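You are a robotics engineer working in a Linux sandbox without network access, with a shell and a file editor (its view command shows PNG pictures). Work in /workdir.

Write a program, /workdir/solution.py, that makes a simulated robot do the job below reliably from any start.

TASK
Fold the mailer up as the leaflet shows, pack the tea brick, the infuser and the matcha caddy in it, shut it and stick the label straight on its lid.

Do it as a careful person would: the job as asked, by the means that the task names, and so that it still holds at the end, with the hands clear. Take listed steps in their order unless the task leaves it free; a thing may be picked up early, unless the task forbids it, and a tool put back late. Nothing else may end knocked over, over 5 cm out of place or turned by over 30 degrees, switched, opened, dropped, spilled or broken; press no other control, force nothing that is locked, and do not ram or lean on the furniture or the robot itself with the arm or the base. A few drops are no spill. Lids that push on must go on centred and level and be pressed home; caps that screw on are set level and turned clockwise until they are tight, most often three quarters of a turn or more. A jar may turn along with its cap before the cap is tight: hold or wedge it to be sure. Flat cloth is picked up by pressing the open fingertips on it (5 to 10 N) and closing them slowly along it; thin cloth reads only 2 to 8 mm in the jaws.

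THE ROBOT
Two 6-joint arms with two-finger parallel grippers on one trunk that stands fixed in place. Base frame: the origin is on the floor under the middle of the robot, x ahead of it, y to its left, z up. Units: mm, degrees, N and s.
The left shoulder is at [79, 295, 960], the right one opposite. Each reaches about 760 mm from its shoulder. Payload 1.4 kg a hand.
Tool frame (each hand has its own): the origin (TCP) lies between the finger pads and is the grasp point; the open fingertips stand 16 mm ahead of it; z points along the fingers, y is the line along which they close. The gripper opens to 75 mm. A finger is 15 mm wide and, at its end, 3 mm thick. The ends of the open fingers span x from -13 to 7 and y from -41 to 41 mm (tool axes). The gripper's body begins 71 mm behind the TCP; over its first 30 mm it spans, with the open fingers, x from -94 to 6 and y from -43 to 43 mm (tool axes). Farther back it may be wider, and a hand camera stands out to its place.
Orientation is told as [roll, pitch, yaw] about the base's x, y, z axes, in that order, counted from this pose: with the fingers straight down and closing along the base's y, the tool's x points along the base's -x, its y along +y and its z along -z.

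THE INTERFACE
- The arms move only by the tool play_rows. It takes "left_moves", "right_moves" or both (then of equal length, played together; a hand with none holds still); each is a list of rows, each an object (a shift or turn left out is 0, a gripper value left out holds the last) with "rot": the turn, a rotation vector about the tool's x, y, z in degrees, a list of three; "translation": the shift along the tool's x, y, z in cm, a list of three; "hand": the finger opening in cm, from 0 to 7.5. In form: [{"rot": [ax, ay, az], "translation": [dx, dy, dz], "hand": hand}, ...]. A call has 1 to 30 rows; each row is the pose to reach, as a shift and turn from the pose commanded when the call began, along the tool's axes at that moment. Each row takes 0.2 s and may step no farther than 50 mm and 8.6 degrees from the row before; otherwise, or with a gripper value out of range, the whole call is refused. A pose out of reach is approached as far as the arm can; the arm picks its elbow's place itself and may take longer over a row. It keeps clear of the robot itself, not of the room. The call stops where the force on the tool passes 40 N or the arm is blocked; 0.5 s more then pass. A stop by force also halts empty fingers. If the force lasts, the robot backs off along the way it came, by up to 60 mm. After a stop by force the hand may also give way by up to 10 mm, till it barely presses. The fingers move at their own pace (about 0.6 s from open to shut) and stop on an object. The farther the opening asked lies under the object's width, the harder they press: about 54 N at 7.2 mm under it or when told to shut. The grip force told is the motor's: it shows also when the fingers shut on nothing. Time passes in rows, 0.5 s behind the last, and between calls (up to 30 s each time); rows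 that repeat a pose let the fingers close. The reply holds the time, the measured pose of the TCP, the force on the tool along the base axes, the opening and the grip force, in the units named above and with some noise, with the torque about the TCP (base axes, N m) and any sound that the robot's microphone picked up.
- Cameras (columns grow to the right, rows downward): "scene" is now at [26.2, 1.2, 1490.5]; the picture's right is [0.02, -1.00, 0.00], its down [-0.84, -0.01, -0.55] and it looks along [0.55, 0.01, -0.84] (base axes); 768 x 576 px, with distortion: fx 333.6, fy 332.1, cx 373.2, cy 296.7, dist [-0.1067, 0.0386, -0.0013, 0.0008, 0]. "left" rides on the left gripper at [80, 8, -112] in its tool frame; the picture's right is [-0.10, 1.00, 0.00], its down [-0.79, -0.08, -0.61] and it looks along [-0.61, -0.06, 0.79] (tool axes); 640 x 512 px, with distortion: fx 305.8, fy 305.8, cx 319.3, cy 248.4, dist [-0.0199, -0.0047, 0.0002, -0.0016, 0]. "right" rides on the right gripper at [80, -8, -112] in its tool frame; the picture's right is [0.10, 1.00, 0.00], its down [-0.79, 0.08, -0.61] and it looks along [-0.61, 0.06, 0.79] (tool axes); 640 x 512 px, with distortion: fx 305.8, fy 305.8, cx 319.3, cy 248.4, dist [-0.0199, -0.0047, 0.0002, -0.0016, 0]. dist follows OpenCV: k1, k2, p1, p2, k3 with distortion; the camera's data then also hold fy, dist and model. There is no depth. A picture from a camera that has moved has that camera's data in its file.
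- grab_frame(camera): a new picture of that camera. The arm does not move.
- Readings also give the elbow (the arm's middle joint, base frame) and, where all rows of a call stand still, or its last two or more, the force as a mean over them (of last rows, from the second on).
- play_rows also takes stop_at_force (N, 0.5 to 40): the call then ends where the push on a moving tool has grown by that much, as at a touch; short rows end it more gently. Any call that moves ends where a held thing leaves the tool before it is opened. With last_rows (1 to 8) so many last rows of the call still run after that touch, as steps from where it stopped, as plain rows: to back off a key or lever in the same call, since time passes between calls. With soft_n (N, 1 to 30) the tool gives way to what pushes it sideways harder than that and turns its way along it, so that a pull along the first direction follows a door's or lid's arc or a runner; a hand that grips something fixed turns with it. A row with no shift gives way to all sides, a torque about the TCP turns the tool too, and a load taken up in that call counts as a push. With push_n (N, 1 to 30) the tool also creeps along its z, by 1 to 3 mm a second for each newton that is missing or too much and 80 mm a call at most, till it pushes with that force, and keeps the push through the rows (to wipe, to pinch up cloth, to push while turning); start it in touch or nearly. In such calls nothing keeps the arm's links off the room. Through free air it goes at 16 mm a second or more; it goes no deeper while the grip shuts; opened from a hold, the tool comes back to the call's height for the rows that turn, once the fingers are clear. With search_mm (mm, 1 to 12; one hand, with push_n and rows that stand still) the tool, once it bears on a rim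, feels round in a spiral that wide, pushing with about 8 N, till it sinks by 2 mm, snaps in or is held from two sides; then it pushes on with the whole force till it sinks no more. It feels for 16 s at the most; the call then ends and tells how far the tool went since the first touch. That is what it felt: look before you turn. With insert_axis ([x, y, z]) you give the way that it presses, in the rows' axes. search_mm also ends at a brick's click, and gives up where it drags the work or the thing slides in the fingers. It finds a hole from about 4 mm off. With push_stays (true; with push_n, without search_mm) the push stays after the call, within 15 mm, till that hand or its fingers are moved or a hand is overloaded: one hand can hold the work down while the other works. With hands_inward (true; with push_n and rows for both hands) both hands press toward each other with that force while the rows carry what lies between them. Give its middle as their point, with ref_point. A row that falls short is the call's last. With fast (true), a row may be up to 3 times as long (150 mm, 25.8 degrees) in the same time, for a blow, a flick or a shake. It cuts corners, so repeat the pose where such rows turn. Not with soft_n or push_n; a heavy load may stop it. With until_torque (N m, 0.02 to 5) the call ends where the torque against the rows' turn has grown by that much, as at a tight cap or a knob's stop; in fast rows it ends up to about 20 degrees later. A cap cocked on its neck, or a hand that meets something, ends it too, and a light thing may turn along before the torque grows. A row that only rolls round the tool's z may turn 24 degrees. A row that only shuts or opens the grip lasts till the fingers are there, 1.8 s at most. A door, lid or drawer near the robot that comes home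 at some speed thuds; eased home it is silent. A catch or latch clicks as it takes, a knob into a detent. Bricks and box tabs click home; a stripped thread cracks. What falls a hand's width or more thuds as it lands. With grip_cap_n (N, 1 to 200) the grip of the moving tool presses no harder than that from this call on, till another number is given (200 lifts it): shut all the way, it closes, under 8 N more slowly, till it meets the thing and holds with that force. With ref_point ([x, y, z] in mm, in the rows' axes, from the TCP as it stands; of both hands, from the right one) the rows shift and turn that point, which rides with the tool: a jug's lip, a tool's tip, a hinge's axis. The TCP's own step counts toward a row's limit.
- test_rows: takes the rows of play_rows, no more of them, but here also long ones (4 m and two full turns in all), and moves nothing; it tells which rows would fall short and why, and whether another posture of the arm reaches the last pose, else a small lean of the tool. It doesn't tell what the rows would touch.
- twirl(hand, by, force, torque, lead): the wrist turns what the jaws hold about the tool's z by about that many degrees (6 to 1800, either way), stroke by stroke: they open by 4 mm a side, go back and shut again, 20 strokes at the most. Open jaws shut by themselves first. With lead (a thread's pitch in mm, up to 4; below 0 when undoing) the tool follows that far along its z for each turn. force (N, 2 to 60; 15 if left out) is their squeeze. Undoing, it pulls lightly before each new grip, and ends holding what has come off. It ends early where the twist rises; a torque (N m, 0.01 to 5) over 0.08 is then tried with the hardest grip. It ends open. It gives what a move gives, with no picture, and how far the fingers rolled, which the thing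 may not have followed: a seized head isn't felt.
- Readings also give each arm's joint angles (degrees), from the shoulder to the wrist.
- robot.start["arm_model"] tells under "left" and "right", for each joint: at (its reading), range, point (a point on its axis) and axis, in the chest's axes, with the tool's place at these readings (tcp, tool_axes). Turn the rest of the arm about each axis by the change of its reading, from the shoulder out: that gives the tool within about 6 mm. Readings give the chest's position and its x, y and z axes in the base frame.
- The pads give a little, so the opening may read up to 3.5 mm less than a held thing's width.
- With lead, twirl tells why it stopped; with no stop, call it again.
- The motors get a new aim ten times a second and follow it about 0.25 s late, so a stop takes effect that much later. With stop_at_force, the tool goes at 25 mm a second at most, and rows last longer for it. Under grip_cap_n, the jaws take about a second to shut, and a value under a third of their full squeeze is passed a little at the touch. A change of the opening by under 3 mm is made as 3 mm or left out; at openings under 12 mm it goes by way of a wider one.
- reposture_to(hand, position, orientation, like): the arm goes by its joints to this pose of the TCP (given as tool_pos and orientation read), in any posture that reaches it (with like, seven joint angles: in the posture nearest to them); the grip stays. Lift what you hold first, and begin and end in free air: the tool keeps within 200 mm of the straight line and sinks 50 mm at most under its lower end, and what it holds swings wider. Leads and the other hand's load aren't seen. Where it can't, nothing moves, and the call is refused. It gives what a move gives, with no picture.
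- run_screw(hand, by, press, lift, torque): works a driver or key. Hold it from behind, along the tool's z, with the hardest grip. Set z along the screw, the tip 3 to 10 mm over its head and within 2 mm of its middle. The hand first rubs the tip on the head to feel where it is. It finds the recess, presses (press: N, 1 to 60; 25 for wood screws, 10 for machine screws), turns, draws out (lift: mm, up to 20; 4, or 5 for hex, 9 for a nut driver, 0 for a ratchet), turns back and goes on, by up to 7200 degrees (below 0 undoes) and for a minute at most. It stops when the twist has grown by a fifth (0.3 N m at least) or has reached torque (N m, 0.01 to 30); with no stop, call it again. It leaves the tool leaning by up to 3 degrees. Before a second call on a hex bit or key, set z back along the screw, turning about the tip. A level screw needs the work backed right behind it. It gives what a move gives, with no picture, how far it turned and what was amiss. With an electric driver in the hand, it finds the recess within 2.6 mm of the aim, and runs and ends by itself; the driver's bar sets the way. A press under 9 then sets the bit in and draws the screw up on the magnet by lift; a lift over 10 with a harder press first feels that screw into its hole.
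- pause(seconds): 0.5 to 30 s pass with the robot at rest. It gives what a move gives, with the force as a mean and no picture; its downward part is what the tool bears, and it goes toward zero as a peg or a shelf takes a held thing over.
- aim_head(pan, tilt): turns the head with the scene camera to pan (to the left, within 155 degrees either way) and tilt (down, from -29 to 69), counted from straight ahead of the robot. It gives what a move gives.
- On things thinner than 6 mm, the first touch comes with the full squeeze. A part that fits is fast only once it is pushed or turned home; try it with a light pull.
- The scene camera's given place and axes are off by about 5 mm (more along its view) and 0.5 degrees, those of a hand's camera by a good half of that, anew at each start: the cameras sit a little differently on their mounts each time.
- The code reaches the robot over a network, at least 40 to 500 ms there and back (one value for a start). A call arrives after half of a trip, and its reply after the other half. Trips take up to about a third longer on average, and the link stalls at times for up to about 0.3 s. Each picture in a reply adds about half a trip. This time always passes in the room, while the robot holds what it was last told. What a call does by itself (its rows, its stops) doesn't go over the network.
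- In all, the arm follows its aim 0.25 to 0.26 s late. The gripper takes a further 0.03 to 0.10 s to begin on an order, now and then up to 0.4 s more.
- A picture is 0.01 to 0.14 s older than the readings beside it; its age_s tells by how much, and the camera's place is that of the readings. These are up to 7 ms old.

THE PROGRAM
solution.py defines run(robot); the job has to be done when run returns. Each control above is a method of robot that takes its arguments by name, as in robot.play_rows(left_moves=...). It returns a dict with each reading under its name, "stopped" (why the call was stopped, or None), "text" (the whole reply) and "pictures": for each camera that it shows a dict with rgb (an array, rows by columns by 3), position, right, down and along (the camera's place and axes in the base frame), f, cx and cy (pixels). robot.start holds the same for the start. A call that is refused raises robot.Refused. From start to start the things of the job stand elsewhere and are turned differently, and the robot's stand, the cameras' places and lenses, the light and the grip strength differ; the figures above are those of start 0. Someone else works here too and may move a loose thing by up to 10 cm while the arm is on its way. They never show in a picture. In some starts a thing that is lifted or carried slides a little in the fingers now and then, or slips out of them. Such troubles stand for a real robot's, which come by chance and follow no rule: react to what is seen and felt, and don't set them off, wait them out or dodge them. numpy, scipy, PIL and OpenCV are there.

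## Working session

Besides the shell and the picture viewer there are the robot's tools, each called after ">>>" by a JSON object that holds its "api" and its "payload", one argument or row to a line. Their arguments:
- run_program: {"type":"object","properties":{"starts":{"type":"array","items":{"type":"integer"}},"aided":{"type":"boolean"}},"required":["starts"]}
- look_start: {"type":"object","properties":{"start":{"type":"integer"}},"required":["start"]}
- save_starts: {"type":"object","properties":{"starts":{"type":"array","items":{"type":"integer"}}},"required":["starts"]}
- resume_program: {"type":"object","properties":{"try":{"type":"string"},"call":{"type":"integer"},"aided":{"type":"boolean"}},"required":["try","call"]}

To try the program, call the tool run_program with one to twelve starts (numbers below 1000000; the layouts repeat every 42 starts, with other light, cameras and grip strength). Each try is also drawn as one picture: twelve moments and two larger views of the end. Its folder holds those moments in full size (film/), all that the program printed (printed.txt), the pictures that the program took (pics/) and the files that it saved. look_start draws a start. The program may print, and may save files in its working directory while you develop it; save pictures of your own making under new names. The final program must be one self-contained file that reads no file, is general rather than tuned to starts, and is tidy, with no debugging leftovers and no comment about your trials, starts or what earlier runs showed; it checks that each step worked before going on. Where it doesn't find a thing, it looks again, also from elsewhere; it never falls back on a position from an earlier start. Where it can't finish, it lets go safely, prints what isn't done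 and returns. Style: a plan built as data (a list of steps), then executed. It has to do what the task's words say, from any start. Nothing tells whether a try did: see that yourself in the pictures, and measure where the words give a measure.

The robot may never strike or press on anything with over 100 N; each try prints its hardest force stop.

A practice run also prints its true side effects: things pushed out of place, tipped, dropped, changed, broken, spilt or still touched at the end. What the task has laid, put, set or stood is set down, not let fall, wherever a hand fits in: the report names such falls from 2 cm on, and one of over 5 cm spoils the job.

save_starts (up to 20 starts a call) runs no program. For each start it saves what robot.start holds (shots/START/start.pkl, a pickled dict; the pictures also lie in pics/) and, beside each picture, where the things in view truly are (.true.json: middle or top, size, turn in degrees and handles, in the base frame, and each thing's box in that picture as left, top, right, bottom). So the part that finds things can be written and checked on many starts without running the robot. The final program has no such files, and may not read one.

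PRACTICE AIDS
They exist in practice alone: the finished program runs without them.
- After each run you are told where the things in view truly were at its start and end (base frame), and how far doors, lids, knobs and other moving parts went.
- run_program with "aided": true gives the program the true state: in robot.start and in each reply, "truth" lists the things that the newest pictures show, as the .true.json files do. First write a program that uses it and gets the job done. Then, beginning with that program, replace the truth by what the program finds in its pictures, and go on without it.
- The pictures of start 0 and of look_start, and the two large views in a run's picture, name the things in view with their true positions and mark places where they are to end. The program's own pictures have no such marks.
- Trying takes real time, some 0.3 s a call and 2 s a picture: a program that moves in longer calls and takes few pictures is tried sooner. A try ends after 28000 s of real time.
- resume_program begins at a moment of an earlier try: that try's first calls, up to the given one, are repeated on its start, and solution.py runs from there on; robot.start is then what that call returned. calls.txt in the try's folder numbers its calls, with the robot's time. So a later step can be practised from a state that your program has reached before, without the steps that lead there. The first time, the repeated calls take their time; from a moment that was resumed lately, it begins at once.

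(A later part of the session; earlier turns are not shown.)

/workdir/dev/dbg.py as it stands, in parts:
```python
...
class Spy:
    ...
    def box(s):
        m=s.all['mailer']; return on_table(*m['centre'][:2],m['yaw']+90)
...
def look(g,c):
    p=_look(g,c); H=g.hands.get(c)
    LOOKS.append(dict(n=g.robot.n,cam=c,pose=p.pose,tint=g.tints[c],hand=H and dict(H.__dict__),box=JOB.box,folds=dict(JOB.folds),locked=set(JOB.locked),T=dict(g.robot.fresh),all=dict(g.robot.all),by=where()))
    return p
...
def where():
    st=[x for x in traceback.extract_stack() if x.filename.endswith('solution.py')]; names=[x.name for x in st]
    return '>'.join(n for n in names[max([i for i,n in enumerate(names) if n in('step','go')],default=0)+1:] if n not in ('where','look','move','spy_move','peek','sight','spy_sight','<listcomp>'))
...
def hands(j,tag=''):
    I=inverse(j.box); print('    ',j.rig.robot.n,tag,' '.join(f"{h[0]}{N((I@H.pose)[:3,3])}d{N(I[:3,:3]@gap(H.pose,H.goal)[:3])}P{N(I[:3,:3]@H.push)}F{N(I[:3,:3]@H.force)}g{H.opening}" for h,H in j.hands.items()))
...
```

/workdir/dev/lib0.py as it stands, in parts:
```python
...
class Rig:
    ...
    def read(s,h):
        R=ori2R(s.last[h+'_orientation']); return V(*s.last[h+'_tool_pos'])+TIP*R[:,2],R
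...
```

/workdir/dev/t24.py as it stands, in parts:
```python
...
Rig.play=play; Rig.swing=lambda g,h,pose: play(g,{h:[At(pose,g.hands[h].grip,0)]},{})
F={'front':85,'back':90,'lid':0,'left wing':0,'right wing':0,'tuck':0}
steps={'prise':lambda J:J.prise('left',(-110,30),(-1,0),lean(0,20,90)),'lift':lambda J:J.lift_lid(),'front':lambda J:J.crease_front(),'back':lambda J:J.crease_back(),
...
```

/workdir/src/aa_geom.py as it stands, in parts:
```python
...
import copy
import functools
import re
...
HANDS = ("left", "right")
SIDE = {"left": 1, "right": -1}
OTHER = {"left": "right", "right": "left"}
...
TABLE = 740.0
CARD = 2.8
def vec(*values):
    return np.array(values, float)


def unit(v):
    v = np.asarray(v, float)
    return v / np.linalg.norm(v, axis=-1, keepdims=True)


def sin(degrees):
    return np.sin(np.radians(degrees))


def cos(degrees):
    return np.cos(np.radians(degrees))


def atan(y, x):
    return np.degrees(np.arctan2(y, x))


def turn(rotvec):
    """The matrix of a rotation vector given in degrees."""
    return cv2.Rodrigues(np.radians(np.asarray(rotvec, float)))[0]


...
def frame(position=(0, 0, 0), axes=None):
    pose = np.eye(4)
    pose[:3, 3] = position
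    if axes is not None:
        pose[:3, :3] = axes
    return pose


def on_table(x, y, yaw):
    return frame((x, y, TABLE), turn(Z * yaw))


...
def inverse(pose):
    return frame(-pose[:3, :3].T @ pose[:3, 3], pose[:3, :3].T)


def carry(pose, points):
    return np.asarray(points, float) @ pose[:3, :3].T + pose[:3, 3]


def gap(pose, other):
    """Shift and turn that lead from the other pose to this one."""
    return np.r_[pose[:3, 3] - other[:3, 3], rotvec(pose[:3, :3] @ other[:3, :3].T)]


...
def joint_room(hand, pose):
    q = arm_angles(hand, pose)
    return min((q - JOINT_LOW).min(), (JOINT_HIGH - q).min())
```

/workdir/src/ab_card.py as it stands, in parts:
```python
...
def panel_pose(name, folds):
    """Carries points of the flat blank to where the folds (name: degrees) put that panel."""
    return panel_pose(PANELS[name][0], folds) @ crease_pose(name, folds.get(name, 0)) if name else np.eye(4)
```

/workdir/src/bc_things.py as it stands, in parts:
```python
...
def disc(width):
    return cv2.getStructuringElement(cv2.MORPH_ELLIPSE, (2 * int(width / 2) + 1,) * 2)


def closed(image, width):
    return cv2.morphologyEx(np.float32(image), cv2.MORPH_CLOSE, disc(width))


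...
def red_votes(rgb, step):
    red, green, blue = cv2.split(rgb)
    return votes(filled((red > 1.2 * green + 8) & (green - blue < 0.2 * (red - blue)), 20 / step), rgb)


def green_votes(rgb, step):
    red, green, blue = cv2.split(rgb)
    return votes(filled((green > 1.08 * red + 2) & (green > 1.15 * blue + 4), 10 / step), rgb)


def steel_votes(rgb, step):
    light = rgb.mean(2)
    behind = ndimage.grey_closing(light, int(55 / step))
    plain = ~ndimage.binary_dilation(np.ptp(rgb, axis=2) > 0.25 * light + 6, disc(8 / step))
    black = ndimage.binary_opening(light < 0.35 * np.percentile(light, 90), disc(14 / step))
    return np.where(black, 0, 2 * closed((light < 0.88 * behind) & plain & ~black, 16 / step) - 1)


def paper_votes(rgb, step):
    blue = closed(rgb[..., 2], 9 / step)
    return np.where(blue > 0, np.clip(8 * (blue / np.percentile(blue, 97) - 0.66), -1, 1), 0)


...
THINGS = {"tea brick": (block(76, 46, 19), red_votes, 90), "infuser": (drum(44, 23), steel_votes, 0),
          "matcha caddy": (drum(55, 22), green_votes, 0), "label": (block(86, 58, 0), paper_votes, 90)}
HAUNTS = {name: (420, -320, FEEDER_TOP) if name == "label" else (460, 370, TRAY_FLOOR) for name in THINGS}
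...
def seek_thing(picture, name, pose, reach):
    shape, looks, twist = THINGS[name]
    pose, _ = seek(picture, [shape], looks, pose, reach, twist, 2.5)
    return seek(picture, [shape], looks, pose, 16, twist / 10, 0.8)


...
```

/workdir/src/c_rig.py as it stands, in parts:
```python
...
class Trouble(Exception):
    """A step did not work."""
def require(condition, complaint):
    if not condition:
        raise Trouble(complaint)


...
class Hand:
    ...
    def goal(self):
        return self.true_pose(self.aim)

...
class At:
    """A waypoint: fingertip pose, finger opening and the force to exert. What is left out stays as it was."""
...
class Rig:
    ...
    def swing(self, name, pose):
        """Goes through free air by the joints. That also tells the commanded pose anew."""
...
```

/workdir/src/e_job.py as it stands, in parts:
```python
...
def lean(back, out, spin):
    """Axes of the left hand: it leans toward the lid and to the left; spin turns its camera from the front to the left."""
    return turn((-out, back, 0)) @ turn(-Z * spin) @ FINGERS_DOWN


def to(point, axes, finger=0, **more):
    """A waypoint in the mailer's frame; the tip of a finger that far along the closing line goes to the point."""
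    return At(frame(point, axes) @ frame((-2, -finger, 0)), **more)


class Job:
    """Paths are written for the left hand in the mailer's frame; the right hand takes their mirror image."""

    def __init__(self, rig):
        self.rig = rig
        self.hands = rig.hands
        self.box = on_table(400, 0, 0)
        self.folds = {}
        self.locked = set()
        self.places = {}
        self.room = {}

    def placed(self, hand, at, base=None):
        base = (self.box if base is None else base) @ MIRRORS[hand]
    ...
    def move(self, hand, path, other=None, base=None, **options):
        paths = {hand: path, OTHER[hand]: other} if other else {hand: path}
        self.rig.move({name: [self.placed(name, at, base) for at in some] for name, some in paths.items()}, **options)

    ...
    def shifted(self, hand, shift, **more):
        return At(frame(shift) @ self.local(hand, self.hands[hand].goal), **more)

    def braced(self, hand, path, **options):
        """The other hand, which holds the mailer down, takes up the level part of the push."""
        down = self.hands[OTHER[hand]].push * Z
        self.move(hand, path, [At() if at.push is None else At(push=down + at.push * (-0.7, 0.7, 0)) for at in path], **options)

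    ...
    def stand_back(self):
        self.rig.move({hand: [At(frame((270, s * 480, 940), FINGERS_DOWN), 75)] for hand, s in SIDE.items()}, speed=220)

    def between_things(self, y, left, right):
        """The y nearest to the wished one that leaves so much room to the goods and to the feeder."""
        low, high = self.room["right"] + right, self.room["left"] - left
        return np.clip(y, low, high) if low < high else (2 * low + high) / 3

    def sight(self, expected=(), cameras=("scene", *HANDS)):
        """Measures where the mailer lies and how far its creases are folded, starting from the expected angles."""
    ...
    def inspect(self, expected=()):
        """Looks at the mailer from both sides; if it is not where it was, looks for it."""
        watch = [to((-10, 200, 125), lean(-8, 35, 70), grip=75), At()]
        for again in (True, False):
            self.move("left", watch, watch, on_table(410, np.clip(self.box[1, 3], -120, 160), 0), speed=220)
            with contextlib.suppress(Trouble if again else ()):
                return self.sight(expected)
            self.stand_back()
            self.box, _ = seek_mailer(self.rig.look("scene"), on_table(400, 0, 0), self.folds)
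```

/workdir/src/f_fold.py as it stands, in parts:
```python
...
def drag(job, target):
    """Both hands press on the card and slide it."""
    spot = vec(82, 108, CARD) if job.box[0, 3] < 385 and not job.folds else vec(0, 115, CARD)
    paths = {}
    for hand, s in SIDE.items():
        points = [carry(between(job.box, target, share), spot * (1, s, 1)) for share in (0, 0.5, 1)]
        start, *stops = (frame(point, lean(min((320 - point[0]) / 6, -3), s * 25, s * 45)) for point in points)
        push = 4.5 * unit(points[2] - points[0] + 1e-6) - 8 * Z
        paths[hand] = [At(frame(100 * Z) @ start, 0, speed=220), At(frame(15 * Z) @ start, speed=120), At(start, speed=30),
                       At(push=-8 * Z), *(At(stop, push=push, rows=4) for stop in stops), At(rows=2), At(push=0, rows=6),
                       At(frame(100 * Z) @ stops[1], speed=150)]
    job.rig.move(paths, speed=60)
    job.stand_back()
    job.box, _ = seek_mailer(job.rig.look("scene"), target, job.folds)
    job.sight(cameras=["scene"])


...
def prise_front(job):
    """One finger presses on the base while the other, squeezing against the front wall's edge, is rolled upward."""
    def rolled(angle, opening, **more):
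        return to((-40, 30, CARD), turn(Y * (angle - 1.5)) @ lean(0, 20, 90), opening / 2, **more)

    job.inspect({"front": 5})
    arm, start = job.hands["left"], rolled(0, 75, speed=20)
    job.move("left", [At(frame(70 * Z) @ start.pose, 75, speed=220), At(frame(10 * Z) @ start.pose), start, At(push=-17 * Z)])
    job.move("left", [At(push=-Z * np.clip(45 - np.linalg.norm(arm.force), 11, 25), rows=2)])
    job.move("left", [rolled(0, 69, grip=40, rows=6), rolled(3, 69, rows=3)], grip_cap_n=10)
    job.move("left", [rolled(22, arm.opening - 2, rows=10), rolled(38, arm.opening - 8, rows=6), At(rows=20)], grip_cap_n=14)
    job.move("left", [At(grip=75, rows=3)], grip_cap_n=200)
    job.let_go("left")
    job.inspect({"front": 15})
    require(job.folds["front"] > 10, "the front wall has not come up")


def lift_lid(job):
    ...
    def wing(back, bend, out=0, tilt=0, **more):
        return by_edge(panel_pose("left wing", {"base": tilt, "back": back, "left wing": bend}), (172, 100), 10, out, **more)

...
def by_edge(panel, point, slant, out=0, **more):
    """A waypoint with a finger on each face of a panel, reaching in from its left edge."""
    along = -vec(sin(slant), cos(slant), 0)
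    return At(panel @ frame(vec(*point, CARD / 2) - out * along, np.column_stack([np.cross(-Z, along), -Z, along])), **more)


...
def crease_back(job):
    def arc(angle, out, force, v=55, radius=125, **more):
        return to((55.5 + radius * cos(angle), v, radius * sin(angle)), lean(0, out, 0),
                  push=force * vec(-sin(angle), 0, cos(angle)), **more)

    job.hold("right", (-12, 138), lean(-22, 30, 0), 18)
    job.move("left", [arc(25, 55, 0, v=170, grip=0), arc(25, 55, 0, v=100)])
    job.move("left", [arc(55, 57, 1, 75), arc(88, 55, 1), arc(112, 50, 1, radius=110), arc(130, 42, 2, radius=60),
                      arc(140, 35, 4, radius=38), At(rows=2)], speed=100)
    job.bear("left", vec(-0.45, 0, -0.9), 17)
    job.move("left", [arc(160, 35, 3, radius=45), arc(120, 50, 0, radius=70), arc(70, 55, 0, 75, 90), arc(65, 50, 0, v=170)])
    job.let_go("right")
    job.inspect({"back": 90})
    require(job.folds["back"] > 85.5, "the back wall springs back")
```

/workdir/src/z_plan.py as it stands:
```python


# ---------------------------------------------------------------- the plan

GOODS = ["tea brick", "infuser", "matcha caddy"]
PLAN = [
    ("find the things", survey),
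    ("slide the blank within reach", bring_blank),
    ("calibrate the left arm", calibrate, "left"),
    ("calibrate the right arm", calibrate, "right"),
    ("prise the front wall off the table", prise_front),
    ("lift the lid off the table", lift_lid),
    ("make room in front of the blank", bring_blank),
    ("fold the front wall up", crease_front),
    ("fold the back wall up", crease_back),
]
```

>>> {"api": "resume_program", "payload": {
  "try": "076_start6",
  "call": 46,
  "aided": true
}}

```text
start 6: the program ran to its end; ended at 105 s after 38 calls; force stops 0; side effects: to box is still touched; to box front is still touched; picture: runs/079_start6/film.png
truly, at the start (base frame, mm): mailer middle [332.0, 151.0, 741.0], turned -96.0 degrees; tea brick middle [434.0, 441.0, 755.0], turned -90.0 degrees; mailer inside top [336.0, 151.0, 743.0], turned -96.0 degrees; infuser middle [517.0, 439.0, 757.0], turned -94.0 degrees; matcha caddy middle [355.0, 456.0, 757.0], turned -94.0 degrees; label middle [355.0, -217.0, 815.0], turned -95.0 degrees; mailer right front ear middle [239.0, 46.0, 741.0], turned to -0.0 degrees (shut 90.0, open 0.0); mailer right outer wall middle [319.0, 31.0, 741.0], turned to -0.0 degrees (shut 90.0, open 0.0); mailer right wall top middle [316.0, 0.0, 741.0], turned to 0.0 degrees (shut 90.0, open 0.0); mailer right inner wall middle [313.0, -30.0, 741.0], turned to 0.0 degrees (shut 90.0, open 0.0); mailer front wall middle [249.0, 160.0, 741.0], turned to 0.0 degrees (shut 90.0, open 0.0); mailer right back ear middle [401.0, 29.0, 741.0], turned to 0.0 degrees (shut 90.0, open 0.0); mailer left inner wall middle [350.0, 332.0, 741.0], turned to 0.0 degrees (shut 90.0, open 0.0); mailer left wall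 top middle [347.0, 302.0, 741.0], turned to 0.0 degrees (shut 90.0, open 0.0); mailer left outer wall middle [344.0, 271.0, 741.0], turned to -0.0 degrees (shut 90.0, open 0.0); mailer left front ear middle [262.0, 273.0, 741.0], turned to -0.0 degrees (shut 90.0, open 0.0)
truly, at the end (base frame, mm): mailer middle [384.0, 92.0, 742.0], turned -74.0 degrees; label middle [355.0, -217.0, 815.0], turned -95.0 degrees; mailer front wall middle [306.0, 70.0, 750.0], turned to 17.4 degrees (shut 90.0, open 0.0); mailer left front ear middle [275.0, 180.0, 749.0], turned to 0.0 degrees (shut 90.0, open 0.0); mailer left outer wall middle [350.0, 209.0, 742.0], turned to 0.8 degrees (shut 90.0, open 0.0); mailer left wall top middle [342.0, 238.0, 742.0], turned to -0.0 degrees (shut 90.0, open 0.0); mailer right front ear middle [338.0, -40.0, 749.0], turned to 0.1 degrees (shut 90.0, open 0.0); mailer back wall middle [464.0, 115.0, 742.0], turned to -0.1 degrees (shut 90.0, open 0.0); mailer left inner wall middle [333.0, 267.0, 743.0], turned to -0.0 degrees (shut 90.0, open 0.0); mailer left back ear middle [431.0, 225.0, 742.0], turned to 0.2 degrees (shut 90.0, open 0.0); mailer right outer wall middle [418.0, -24.0, 742.0], turned to 0.1 degrees (shut 90.0, open 0.0); mailer right wall top middle [426.0, -54.0, 742.0], turned to 0.0 degrees (shut 90.0, open 0.0); mailer right back ear middle [494.0, 5.0, 742.0], turned to 0.0 degrees (shut 90.0, open 0.0); mailer right inner wall middle [434.0, -83.0, 742.0], turned to 0.0 degrees (shut 90.0, open 0.0); mailer lid middle [542.0, 138.0, 742.0], turned to -0.0 degrees (shut 90.0, open 0.0); mailer left lid wing middle [515.0, 236.0, 742.0], turned to 0.1 degrees (shut 90.0, open 0.0)
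truly, parts that move: mailer right front ear turns from 90 (shut) to 0 (open) degrees: -0 at the start, -0 to 0.1 on the way, 0.1 at the end; mailer right outer wall turns from 90 (shut) to 0 (open) degrees: -0 at the start, -0 to 0.1 on the way, 0.1 at the end; mailer right wall top turns from 90 (shut) to 0 (open) degrees: 0 at the start, 0 to 0 on the way, 0 at the end; mailer right inner wall turns from 90 (shut) to 0 (open) degrees: 0 at the start, 0 to 0 on the way, 0 at the end; mailer front wall turns from 90 (shut) to 0 (open) degrees: 0 at the start, 0 to 45 on the way, 17.4 at the end; mailer right back ear turns from 90 (shut) to 0 (open) degrees: 0 at the start, 0 to 0 on the way, 0 at the end; mailer left inner wall turns from 90 (shut) to 0 (open) degrees: 0 at the start, 0 to 0 on the way, -0 at the end; mailer left wall top turns from 90 (shut) to 0 (open) degrees: 0 at the start, 0 to 0 on the way, -0 at the end
```

```bash
cd /workdir; sh dev/l | sed 's/ r(.*g[0-9.]*//' 
```

```text
== runs/079_start6
[46] t=66 prise_front
     47  l(-18,337,177)d(4,1,0)P(0,0,0)F(5,2,2)g74.5
     48  l(-30,267,154)d(4,-1,1)P(0,0,0)F(6,0,2)g74.5
     49  l(-44,199,132)d(2,0,1)P(0,0,0)F(1,0,1)g74.5
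     50  l(-58,131,107)d(1,1,0)P(0,0,0)F(1,-1,1)g74.5
     51  l(-69,65,84)d(2,3,0)P(0,0,0)F(-3,4,0)g74.5
     52  l(-77,30,43)d(1,2,0)P(0,0,0)F(2,-1,1)g74.5
     53  l(-77,30,8)d(0,2,-1)P(0,0,0)F(0,0,2)g74.5
     54  l(-78,31,4)d(-1,3,2)P(0,0,0)F(0,1,5)g74.5
     55  l(-79,31,3)d(-1,3,1)P(0,0,-7)F(-1,1,12)g74.5
     56  l(-79,32,3)d(-1,4,0)P(0,0,-14)F(0,1,19)g74.5
     57  l(-79,33,2)d(-2,5,0)P(0,0,-17)F(0,0,22)g74.5
     58  l(-82,36,0)d(-4,8,-3)P(0,0,-23)F(1,1,27)g74.5
     59  l(-81,36,-1)d(-4,8,-3)P(0,0,-23)F(-2,1,26)g70.5
     60  l(-80,35,0)d(-4,7,-3)P(0,0,-23)F(-4,2,25)g67.9
     61  l(-80,35,-1)d(-5,7,-3)P(0,0,-23)F(-5,1,26)g68.1
     62  l(-79,35,2)d(-5,6,-2)P(0,0,-23)F(-6,1,24)g67.9
     63  l(-80,35,1)d(-5,7,-3)P(0,0,-23)F(-7,0,25)g67.9
     64  l(-78,34,4)d(-4,6,-2)P(0,0,-23)F(-7,0,26)g67.9
     65  l(-76,33,8)d(-3,5,0)P(0,0,-23)F(-6,0,25)g67.6
     66  l(-75,33,10)d(-2,5,-1)P(0,0,-23)F(-6,1,26)g67.0
     67  l(-73,33,12)d(-2,5,-1)P(0,0,-23)F(-6,1,26)g66.7
     68  l(-72,33,14)d(-2,5,-1)P(0,0,-23)F(-4,0,25)g65.8
     69  l(-71,33,17)d(-2,4,0)P(0,0,-23)F(-4,0,26)g63.5
     70  l(-69,33,19)d(-3,5,0)P(0,0,-23)F(-6,-1,25)g60.9
     71  l(-70,33,20)d(-6,5,-2)P(0,0,-23)F(-6,1,25)g57.1
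     72  l(-74,33,18)d(-10,5,-3)P(0,0,-23)F(-2,-3,24)g51.0
     73  l(-74,33,18)d(-10,5,-3)P(0,0,-23)F(-4,-2,24)g51.0
     74  l(-74,33,18)d(-10,5,-3)P(0,0,-23)F(-3,-2,23)g51.0
     75  l(-74,33,18)d(-10,5,-3)P(0,0,-23)F(-3,-1,24)g51.0
     76  l(-74,33,18)d(-10,5,-3)P(0,0,-23)F(-3,-1,23)g51.0
     77  l(-74,33,18)d(-10,5,-3)P(0,0,-23)F(-3,-1,24)g51.0
     78  l(-74,33,18)d(-10,5,-3)P(0,0,-23)F(-4,-2,23)g51.0
     79  l(-74,33,18)d(-10,5,-3)P(0,0,-23)F(-2,-2,23)g51.0
     80  l(-74,33,18)d(-10,5,-3)P(0,0,-23)F(-3,-2,24)g51.0
     81  l(-74,33,18)d(-10,5,-3)P(0,0,-23)F(-4,-2,23)g51.0
     82  l(-81,33,25)d(-17,5,4)P(0,0,-23)F(-3,-2,24)g73.4
     83  l(-81,33,25)d(-17,5,4)P(0,0,-23)F(-4,-1,24)g73.4
     84  l(-81,33,25)d(-17,5,4)F(-4,-1,24)g73.4 f=17 box(-7,-2,0)
Traceback (most recent call last):
  File "solution.py", line 1091, in steps
    for s in PLAN[a:b]: step(j,*s)
  File "solution.py", line 1089, in step
    keep(j); print(f"[{j.rig.robot.n}] t={j.rig.reply['t']:.0f}",action.__name__,*args); action(j,*args)
  File "solution.py", line 940, in prise_front
    require(job.folds["front"] > 10, "the front wall has not come up")
KeyError: 'front'
```

```bash
cd /workdir; python3 - <<'E'
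s=open('src/f_fold.py').read()
s=s.replace("job.box[0, 3] < 385 and","job.box[0, 3] < 365 and").replace("lean(min((320 - point[0]) / 6, -3), s * 25, s * 45)","lean(min((420 - point[0]) / 5, 0), s * 40, 0)")
s=s.replace("push = 4.5 * unit(points[2] - points[0] + 1e-6) - 8 * Z","push = 3 * unit(points[2] - points[0] + 1e-6) - 5 * Z").replace("At(push=-8 * Z), *(At(stop","At(push=-5 * Z), *(At(stop")
s=s.replace("At(push=-17 * Z)])","At(push=-12 * Z)])").replace("np.clip(45 - np.linalg.norm(arm.force), 11, 25)","np.clip(34 - np.linalg.norm(arm.force), 12, 20)")
s=s.replace("rolled(38, arm.opening - 8, rows=6), At(rows=20)]","rolled(32, arm.opening - 5, rows=5), At(rows=15)]")
s=s.replace('''job.inspect({"back": 90})''','''job.inspect({"back": 90, "front": job.folds["front"] - 5, "left back ear": -15, "right back ear": -15})''')
open('src/f_fold.py','w').write(s)
s=open('src/bc_things.py').read()
a=s.index("def steel_votes"); b=s.index("def paper_votes")
s=s[:a]+'''def steel_votes(rgb, step):
    """Steel is what is grey, yet no part of the wide, evenly lit table or tray."""
    light = rgb.mean(2)
    black = ndimage.binary_opening(light < 0.3 * np.percentile(light, 90), disc(14 / step))
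    grey = ~black & (np.ptp(rgb, axis=2) < 0.2 * light + 5)
    patches, _ = ndimage.label(grey & (light > 0.88 * ndimage.grey_closing(light, int(55 / step))))
    ground = (patches > 0) & (np.bincount(patches.ravel())[patches] * step**2 > 3000)
    others = (red_votes(rgb, step) > 0) | (green_votes(rgb, step) > 0)
    return np.where(black, 0, 2 * closed(grey & ~ground & ~others, 8 / step) - 1)


'''+s[b:]
open('src/bc_things.py','w').write(s)
s=open('src/e_job.py').read()
s=s.replace('''        self.room = {}
''','''        self.room = {}
        self.taken = {}
''')
s+='''
    def find(self, hand, name):
        """Looks at a thing from close by; if it is not there, looks over the whole table first."""
        for _ in range(3):
            place = self.places[name]
            heading = atan(place[1, 3] - 300 * SIDE[hand], place[0, 3] - 60)
            view = frame(place[:3, 3] + 100 * Z, turn(Z * heading) @ lean(-25, 0, 0))
            self.rig.move({hand: [At(view, 75), At()]}, speed=220)
            self.places[name], score = seek_thing(self.rig.look(hand), name, frame(place[:3, 3]), 50)
            if score > 0.5 and np.linalg.norm(gap(self.places[name], place)[:3]) < 25:
                return self.places[name]
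            self.stand_back()
            self.places[name], score = seek_thing(self.rig.look("scene"), name, frame(HAUNTS[name]), 330)
            require(score > 0.3, f"the {name} is not in sight")
        raise Trouble(f"the {name} cannot be made out from close by")

    def withdraw(self):
        """After trouble: stops pushing, puts back what is still held, and draws both hands up and away."""
        self.rig.move({hand: [At(push=0)] for hand in HANDS})
        for hand, arm in self.hands.items():
            origin = self.taken.pop(hand, None)
            if origin is not None and arm.opening > arm.grip + 0.1:
                self.rig.move({hand: [At(frame(90 * Z) @ arm.goal), At(frame(90 * Z) @ origin), At(origin, speed=60)]})
            self.rig.move({hand: [At(grip=arm.opening + 14)]}, grip_cap_n=200)
        for hand, arm in self.hands.items():
            self.rig.move({hand: [At(frame((-10, 30 * SIDE[hand], max(TABLE + 130 - arm.goal[2, 3], 40))) @ arm.goal)]}, speed=80)
        self.stand_back()
'''
open('src/e_job.py','w').write(s)
E
cat > src/g_sides.py <<'E'


# ---------------------------------------------------------------- rolling the side walls


def clamp(job, hand, z=22):
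    """Pinches the front wall, sets it upright and presses it on the table."""
    def wall(angle, v, z, spin=90, **more):
        return At(panel_pose("front", {"front": angle - 90}) @ to((-55.5, v, z), lean(0, 30, spin)).pose, **more)

    angle = np.clip(job.folds["front"], 68, 86)
    job.move(hand, [wall(angle - 8, 120, 110, 75, grip=45, speed=220), wall(angle, 55, 75), wall(angle, 35, z, speed=80),
                    At(grip=0, rows=5)])
    require(job.hands[hand].opening > 0.5, "the front wall is not in the fingers")
    job.move(hand, [wall(89, 35, z, push=-12 * Z, rows=5)])
    job.folds["front"] = 89


def unclamp(job, hand):
    job.move(hand, [At(push=0, rows=4), At(grip=40, rows=3), job.shifted(hand, (0, 25, 60)), job.shifted(hand, (-20, 70, 100))])


def carry_to(job, hand, y, yaw):
    """Slides the mailer by its clamped front wall."""
    target, here = on_table(max(402, job.room["front"] + 70), y, yaw), job.hands[hand].goal
    there = target @ inverse(job.box) @ here
    watch = job.placed(OTHER[hand], WATCH, target)
    job.rig.move({hand: [At(push=0), At(frame(9 * Z) @ here), At(frame(9 * Z) @ there), At(there, rows=2), At(push=-12 * Z)],
                  OTHER[hand]: [At(), At(), watch]}, speed=80)
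    job.box = target
    job.sight()


def crease_back_ear(job, hand):
    def arc(angle, radius, z, axes, force=1.3, **more):
        return to((55.5 - radius * sin(angle), 90 + radius * cos(angle), z), lean(*axes),
                  push=force * vec(-cos(angle), -sin(angle), 0), **more)

    job.move(hand, [arc(-10, 110, 80, (-5, 48, 0), 0, grip=0, speed=220), arc(-37, 75, 30, (-5, 48, 0), 0, speed=150),
                    arc(-58, 51, 18, (-5, 48, 0), 0), arc(-30, 38, 18, (-8, 50, 0)), arc(0, 37, 18, (-22, 54, -2)),
                    arc(30, 38, 17, (-36, 48, -12)), arc(60, 39, 16, (-43, 42, -16)), arc(90, 40, 14, (-48, 24, -12)),
                    arc(120, 40, 12, (-49, 11, -5)), arc(143, 39, 10, (-52, 5, -6)), At(rows=20)], speed=60)
    job.move(hand, [arc(110, 42, 14, (-49, 12, -5), 0), arc(95, 62, 30, (-46, 20, -5), 0), arc(85, 75, 80, (-38, 25, 10), 0)], speed=80)


def crease_front_ear(job, hand):
    def arc(angle, radius, z, back, opening, force=1.3, **more):
        return to((radius * sin(angle) - 55.5, 90 + radius * cos(angle), z), lean(back, 40, 90), opening / 2, grip=opening,
                  push=force * vec(cos(angle), -sin(angle), 0), **more)

    job.move(hand, [arc(-45, 55, 80, -12, 20, 0, speed=150), arc(-55, 46, 20, -12, 20, 0, speed=150), arc(0, 38, 20, -12, 30),
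                    arc(45, 38, 20, -10, 55), arc(85, 38, 20, -6, 55), arc(120, 38, 22, -3, 48), arc(135, 38, 22, 0, 36)], speed=60)
    job.move(hand, [to((-46.5, 57, 22), lean(0, 40, 90), grip=21, push=0, rows=3), At(rows=20)])
    job.move(hand, [to((-40, 57, 24), lean(0, 40, 90), grip=45), to((-45, 70, 80), lean(-10, 35, 90))], speed=80)


def roll_side(job, hand):
    """Gets a finger under the side flap, rolls it over the ears and squeezes it till its tabs click into their slots."""
    def tilted(out):
        return lean(0, out, 0) @ turn(Y * -28)

    def arc(outer, inner, out, opening, force, u=-10):
        pose = panel_pose("left inner", {"left outer": outer, "left top": min(90, 0.8 * inner), "left inner": max(inner - 90, 0.2 * inner)})
        return to(carry(pose, (u, 195, 0)), tilted(out), -opening / 2, grip=opening, push=force * pose[:3, 2])

    down, up = (job.shifted(OTHER[hand], (0, 0, z), speed=100) for z in (0, 42))
    job.move(hand, [to((-20, 200, 90), tilted(48), grip=0, speed=220), to((-20, 232, 45), tilted(48))])
    job.move(hand, [At(), to((-20, 226, 20), tilted(48))], [At(push=0), up])
    job.move(hand, [to((-20, 199, 16), tilted(48)), arc(8, 8, 48, 0, 0.5, -20), At()], [At(), down, At(push=-12 * Z)], speed=60)
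    job.rig.heard = ""
    job.move(hand, [arc(*row) for row in ((25, 15, 48, 0, 1, -17), (50, 18, 48, 0, 1, -13), (85, 20, 35, 40, 1.5),
                                          (90, 40, 20, 70, 2.5), (90, 70, 15, 70, 2.5), (90, 95, 10, 60, 2.5),
                                          (90, 120, 5, 52, 2.5), (90, 145, 3, 38, 2), (90, 157, 0, 31, 1.5))], speed=60)
    job.move(hand, [At(grip=0, rows=6)])
    job.move(hand, [At(grip=8, rows=3)])
    job.move(hand, [to((-6, 88, 14), tilted(0), push=-12 * Z, rows=8), At(rows=4)])
    job.move(hand, [to((-8, 89, 16), tilted(0), push=0)])
    job.move(hand, [At(grip=30)])
    job.move(hand, [to((-15, 89, 72), tilted(0))])
    require("click" in job.rig.heard, f"the {hand} wall's tabs have not clicked home")


def fold_side(job, hand):
    holder = OTHER[hand]
    job.inspect()
    clamp(job, holder)
    carry_to(job, holder, job.between_things(-35, 310, 222) if hand == "left" else min(job.between_things(60, 175, 355), 225), 2 * SIDE[hand])
    crease_back_ear(job, hand)
    crease_front_ear(job, hand)
    job.folds.update({f"{hand} back ear": 80, f"{hand} front ear": 80})
    roll_side(job, hand)
    unclamp(job, holder)
    wall = {f"{hand} {name}": 90 for name in ("back ear", "front ear", "top", "inner")}
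    job.locked |= set(wall)
    job.inspect({**wall, f"{hand} outer": 90})
    require(job.folds[f"{hand} outer"] > 84, f"the {hand} wall does not stand")
    job.folds.update({f"{hand} outer": 90, "front": 89, "back": 89})
    job.locked |= {f"{hand} outer", "front", "back"}
E
cat > src/h_pack.py <<'E'


# ---------------------------------------------------------------- packing

# name: width in the jaws, spin and roll of the hand over the mailer, and the fingertips' way down into it
GOODS = {"tea brick": (46, 0, 7, [(0, -30, 76), (0, -36, 18), (0, -47, 14), (0, -47, 9)]),
         "infuser": (44, 90, 0, [(-6, 12, 76), (-9, 8, 16), (-11, 1, 12), (-11, 1, 8.5)]),
         "matcha caddy": (55, 90, 0, [(0, 44, 76), (2, 48, 42), (4, 52, 34), (4, 52, 8.5)])}


def lean_lid_back(job):
    def lid(angle, **more):
        return to(carry(panel_pose("lid", {"back": 89, "lid": angle}), (190, 55, CARD + 2)), lean(-45, 20, 0), **more)

    job.inspect()
    clamp(job, "left", 33)
    carry_to(job, "left", job.between_things(25, 190, 195), 0)
    job.move("right", [lid(25, grip=0), lid(0), lid(-40, push=(1.5, 0, -1), speed=80), At(rows=10), lid(-10, push=0), lid(20)])
    unclamp(job, "left")
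    job.inspect({"lid": -18})
    require(job.folds["lid"] < -8, "the lid still stands over the opening")


def is_packed(job, name):
    place, score = seek_thing(job.rig.look("scene"), name, job.box @ frame(CARD * Z), 70)
    return score > 0.4 and (np.abs(carry(inverse(job.box), place[:3, 3])) < (38, 68, 9)).all()


def pack(job, name):
    width, spin, roll, way = GOODS[name]
    arm, place = job.hands["left"], job.find("left", name)
    grasp = max((place @ frame(axes=turn(Z * heading)) @ to((0, 0, 7), lean(-25, 0, 0)).pose
                 for heading in range(0, 360, 180 if THINGS[name][2] else 10)), key=lambda pose: joint_room("left", pose))
    job.rig.move({"left": [At(frame(50 * Z) @ grasp), At(grasp, speed=80)]})
    job.rig.move({"left": [At(grip=width - 9)]})
    require(abs(arm.opening - width + 1.5) < 4, f"the {name} is not in the fingers")
    job.taken["left"] = grasp
    job.rig.move({"left": [At(frame(36 * Z) @ grasp, speed=80)]})
    job.sight(cameras=["scene", "right"])
    axes = turn(-Z * spin) @ turn(-X * roll) @ lean(-25, 0, 0)
    job.move("left", [to((-15, 150, 50), turn(Z * spin / 4) @ axes), to((-15, 145, 82), turn(Z * spin / 4) @ axes), to(way[0], axes)])
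    require(arm.opening > width - 5.5, f"the {name} has slipped out")
    job.move("left", [to(point, axes) for point in way[1:]], speed=60)
    require(gap(arm.pose, arm.goal)[2] < 10, f"the {name} does not go down to the floor")
    job.move("left", [At(grip=width + 6)])
    del job.taken["left"]
    job.move("left", [job.shifted("left", (-5, 8, 70), speed=80), job.shifted("left", (-20, 100, 100))])
    job.inspect()
    require(is_packed(job, name), f"the {name} does not show in the mailer")


# ---------------------------------------------------------------- shutting the lid


def crease_flap(job, hand, name, point, slant, lid, angle):
    """Takes a flap of the lid by its edge and folds it, leaning the lid back meanwhile."""
    def held(lid, angle, out=0, **more):
        return by_edge(panel_pose(name, {"back": 89, "lid": lid, name: angle}), point, slant, out, **more)

    flap = name.replace("left", hand)
    job.inspect({flap: job.folds.get(flap, 0)})
    clamp(job, OTHER[hand], 33)
    job.sight()
    first = job.folds["lid"], job.folds[flap]
    near = held(*first)
    near.pose[:3, :3] = held(first[0], max(first[1], 12)).pose[:3, :3]
    job.move(hand, [At(near.pose @ frame(-60 * Z), 45, speed=220), near, At(grip=0, rows=5)])
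    require(job.hands[hand].opening > 0.5, f"the {flap} is not in the fingers")
    job.move(hand, [held(*(first + share * (vec(lid, angle) - first))) for share in (0.3, 0.55, 0.8, 1)] + [At(rows=15)], speed=90)
    job.move(hand, [held(0.75 * lid, 0.75 * angle), held(0.5 * lid, 0.54 * angle)], speed=90)
    job.move(hand, [At(grip=30)])
    job.move(hand, [held(0.5 * lid, 0.54 * angle, 60)])
    unclamp(job, OTHER[hand])
    job.inspect({"lid": 0.5 * lid, flap: 0.54 * angle})
    require(job.folds[flap] > 45, f"the {flap} springs back")


def wings_in(job):
    """On each side one finger holds a wing in, while the other presses the lid down by its tuck flap."""
    def span(lid, wing, tuck=64, off=0, **more):
        folds = {"back": 89, "lid": lid, "left wing": wing, "tuck": tuck}
        low = carry(panel_pose("left wing", folds), (185, 113, -1))
        high = carry(panel_pose("tuck", folds), (243, 45, 0))
        line = unit(low - high)
        across = unit(np.cross(line, lean(-3, 50, 0)[:, 2]))
        return to(high + off * Y - min(off, 14) * panel_pose("tuck", folds)[:3, 2], np.column_stack([across, line, np.cross(across, line)]),
                  -28, grip=56, push=(0, 0, 0) if off else (0, -2.5, -1), **more)

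    job.inspect()
    lid = job.folds["lid"]
    for path in ([span(lid, 90, off=70, speed=220), span(lid, 90, off=24, speed=150), span(lid + 8, 102, 61)],
                 [span(10, 104), span(25, 104, 66)], [span(42, 103, 68), span(58, 100, 70), At(rows=15)], [span(56, 90, off=70, speed=100)]):
        job.move("left", path, path, speed=50)
    job.inspect({"lid": 36, "left wing": 88, "right wing": 88})
    require(job.folds["lid"] > 27 and min(job.folds["left wing"], job.folds["right wing"]) > 78, "the wings are not inside the walls")


def tuck_in(job):
    """With one finger planted behind the mailer, bends the tuck flap under, leads it behind the front wall and presses the lid home."""
    def flap(lid, tuck, off=0, **more):
        def point(lid, tuck):
            return carry(panel_pose("tuck", {"back": 90, "lid": lid, "tuck": tuck}), (242, -35, -1 - off))

        levers = np.degrees([point(lid + 1, tuck), point(lid, tuck + 1)] - point(lid, tuck))
        force = np.linalg.pinv(levers) @ (4 * (lid - 25), 2.2 * (tuck - 60))
        return to(point(lid, tuck), lean(-35, 25, 90), -15, grip=30, push=0 if off else force, **more)

    job.inspect()
    behind, above, now = lean(-3, 50, 0), lean(-10, 25, 90), (job.folds["lid"], job.folds["tuck"])
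    job.move("right", [to((80, 140, 90), behind, grip=0, speed=220), to((72, 25, 20), behind), to((62, 22, 0), behind, speed=30), At(push=-12 * Z)])
    job.move("left", [flap(*now, off=50, speed=220), flap(*now, off=2)], speed=40)
    for rows in (((42, 68), (47, 100), (52, 115)), ((62, 115),), ((75, 108),)):
        job.braced("left", [flap(*row) for row in rows], speed=40)
    job.braced("left", [At(push=0, rows=2)])
    job.move("left", [At(grip=45)])
    job.move("left", [job.shifted("left", (-25, 15, 35))])
    job.move("right", [At(push=0, rows=3), to((72, 25, 20), behind), to((80, 140, 90), behind)])
    job.inspect({"lid": 70, "tuck": 100})
    require(job.folds["lid"] > 60 and job.folds["tuck"] > 88, "the tuck flap is not behind the front wall")
    job.move("left", [to((-30, 0, 140), above, grip=0), to((-22, 0, 90), above), to((-30, 0, 57), above, push=-3 * Z, speed=40),
                      At(push=-8 * Z), At(rows=20)])
    job.move("left", [At(push=0, rows=2), to((-42, 30, 110), above)])
    job.inspect({"lid": 90, "tuck": 90})
    require(job.folds["lid"] > 86, "the lid does not stay shut")
E
cat > src/i_label.py <<'E'


# ---------------------------------------------------------------- the label

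LID_TOP = 56.0
LABEL_SPOT = vec(1.5, -20, LID_TOP)


def pinch(tilt, slant, roll=0):
    """Axes of the right hand with one finger above the other, pointing along x and down by the tilt."""
    return turn(Y * tilt) @ turn(Z * slant) @ np.column_stack([-Y, -Z, X]) @ turn(Z * roll)


def take_label(job):
    """Lifts the label's free end with the lower finger, pinches it and peels it off. Returns its slant in the fingers."""
    def under(way, x, z, opening):
        return At(label @ frame((x - 43, 0, z), pinch(*way)) @ frame((2, -opening / 2, 13)), opening)

    def merit(way):
        room = min(joint_room("right", under(way, x, z, 44).pose) for x, z in ((0, -5), (32, 105)))
        return min(room, 12) - np.abs(vec(*way) - (45, 0, 0)).sum() / 15

    label = job.find("right", "label")
    way = max(itertools.product((40, 45, 50, 55, 60), (-15, -10, -5, 0, 5, 10), (0, 10, 20, 30)), key=merit)
    job.rig.move({"right": [At(grip=44)]})
    job.rig.swing("right", under(way, -22, 45, 44).pose)
    job.rig.move({"right": [under(way, -15, 15, 44), under(way, -5, -5, 44), under(way, 0, -3, 44)]}, speed=50)
    job.rig.move({"right": [under(way, 2, 20, 44)]}, speed=30)
    job.rig.move({"right": [under(way, 2, 20, opening) for opening in (36, 28, 20, 13, 0)] + [At(rows=2)]})
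    job.taken["right"] = under(way, 0, 3, 0).pose
    job.rig.move({"right": [under(way, 12, 55, 0), under(way, 32, 105, 0)]}, speed=40)
    require(job.hands["right"].opening > 0.1, "the label is not in the fingers")
    return way[1]


def stick_label(job):
    def lay(tilt, angle, up=0, back=0):
        tip = LABEL_SPOT + vec(43 - back - 74 * cos(angle), slant / 2, up + 74 * sin(angle))
        return At(job.box @ frame(tip, pinch(tilt, slant)) @ frame(-X))

    def dab(u, force):
        point, axes = LABEL_SPOT + u * X, lean(10, 45, 0)
        return [to(point + 14 * Z, axes, push=0), to(point, axes, speed=30), At(push=-force * Z, rows=3)]

    slant = take_label(job)
    job.sight(cameras=["scene", "left"])
    job.rig.move({"right": [lay(50, 54, 50), lay(50, 54, 8)]})
    job.rig.move({"right": [lay(50, 54, -1), lay(45, 35), lay(40, 12)]}, speed=30)
    del job.taken["right"]
    job.move("left", [to((30, 60, 130), lean(10, 45, 0), grip=0), *dab(29, 4)])
    job.rig.move({"right": [At(grip=14)]})
    job.rig.move({"right": [lay(40, 10, 0, 30)]}, speed=30)
    job.rig.move({"right": [lay(45, 10, 40, 50), At(frame(-120 * Y) @ lay(60, 10, 70, 30).pose)]})
    job.move("left", [At(push=0), *dab(29, 0)[:1], *dab(0, 6), At(push=0), *dab(0, 0)[:1], *dab(-29, 6), At(push=0), to((-20, 30, 120), lean(10, 45, 0))])
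    job.inspect()
    place, score = seek_thing(job.rig.look("scene"), "label", job.box @ frame(LABEL_SPOT), 60)
    require(score > 0.5 and (np.abs(gap(place, job.box @ frame(LABEL_SPOT))) < (12, 25, 1, 1, 1, 6)).all(), "the label is not straight on the lid")
E
sed -i 's/^import functools/import functools\nimport itertools/' src/aa_geom.py
python3 - <<'E'
s=open('/workdir/src/e_job.py').read()
s=s.replace('''class Job:''','''WATCH = to((-10, 200, 125), lean(-8, 35, 70), grip=75)


class Job:''').replace("watch = [to((-10, 200, 125), lean(-8, 35, 70), grip=75), At()]","watch = [WATCH, At()]")
open('/workdir/src/e_job.py','w').write(s)
s=open('/workdir/src/z_plan.py').read()
s=s.replace('GOODS = ["tea brick", "infuser", "matcha caddy"]\n','').replace('''crease_back),
''','''crease_back),
    ("roll the left wall over its ears", fold_side, "left"),
    ("roll the right wall over its ears", fold_side, "right"),
    ("lean the lid back", lean_lid_back),
    *((f"pack the {name}", pack, name) for name in GOODS),
    ("fold the right wing", crease_flap, "right", "left wing", (183, 113), 33, -28, 112),
    ("fold the left wing", crease_flap, "left", "left wing", (183, 113), 33, -28, 112),
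    ("fold the tuck flap", crease_flap, "left", "tuck", (242, 50), 42, -45, 108),
    ("lead the wings inside the walls", wings_in),
    ("shut the lid", tuck_in),
    ("stick the label on", stick_label),
''')
open('/workdir/src/z_plan.py','w').write(s)
E
grep -n "lean_lid\|clamp" -r runs/05[3-6]*/*.py 2>/dev/null | head -3; ls runs/054*
```

```text
runs/053_start1/solution.py:691:    def clamp(self, hand):
runs/053_start1/solution.py:702:    def unclamp(self, hand):
runs/053_start1/solution.py:706:        """Slides the mailer, by its clamped front wall."""
calls.txt
film
film.png
log.txt
pics
printed.txt
solution.py
state_192.pkl
state_195.pkl
state_206.pkl
state_209.pkl
state_216.pkl
state_218.pkl
state_224.pkl
state_227.pkl
```

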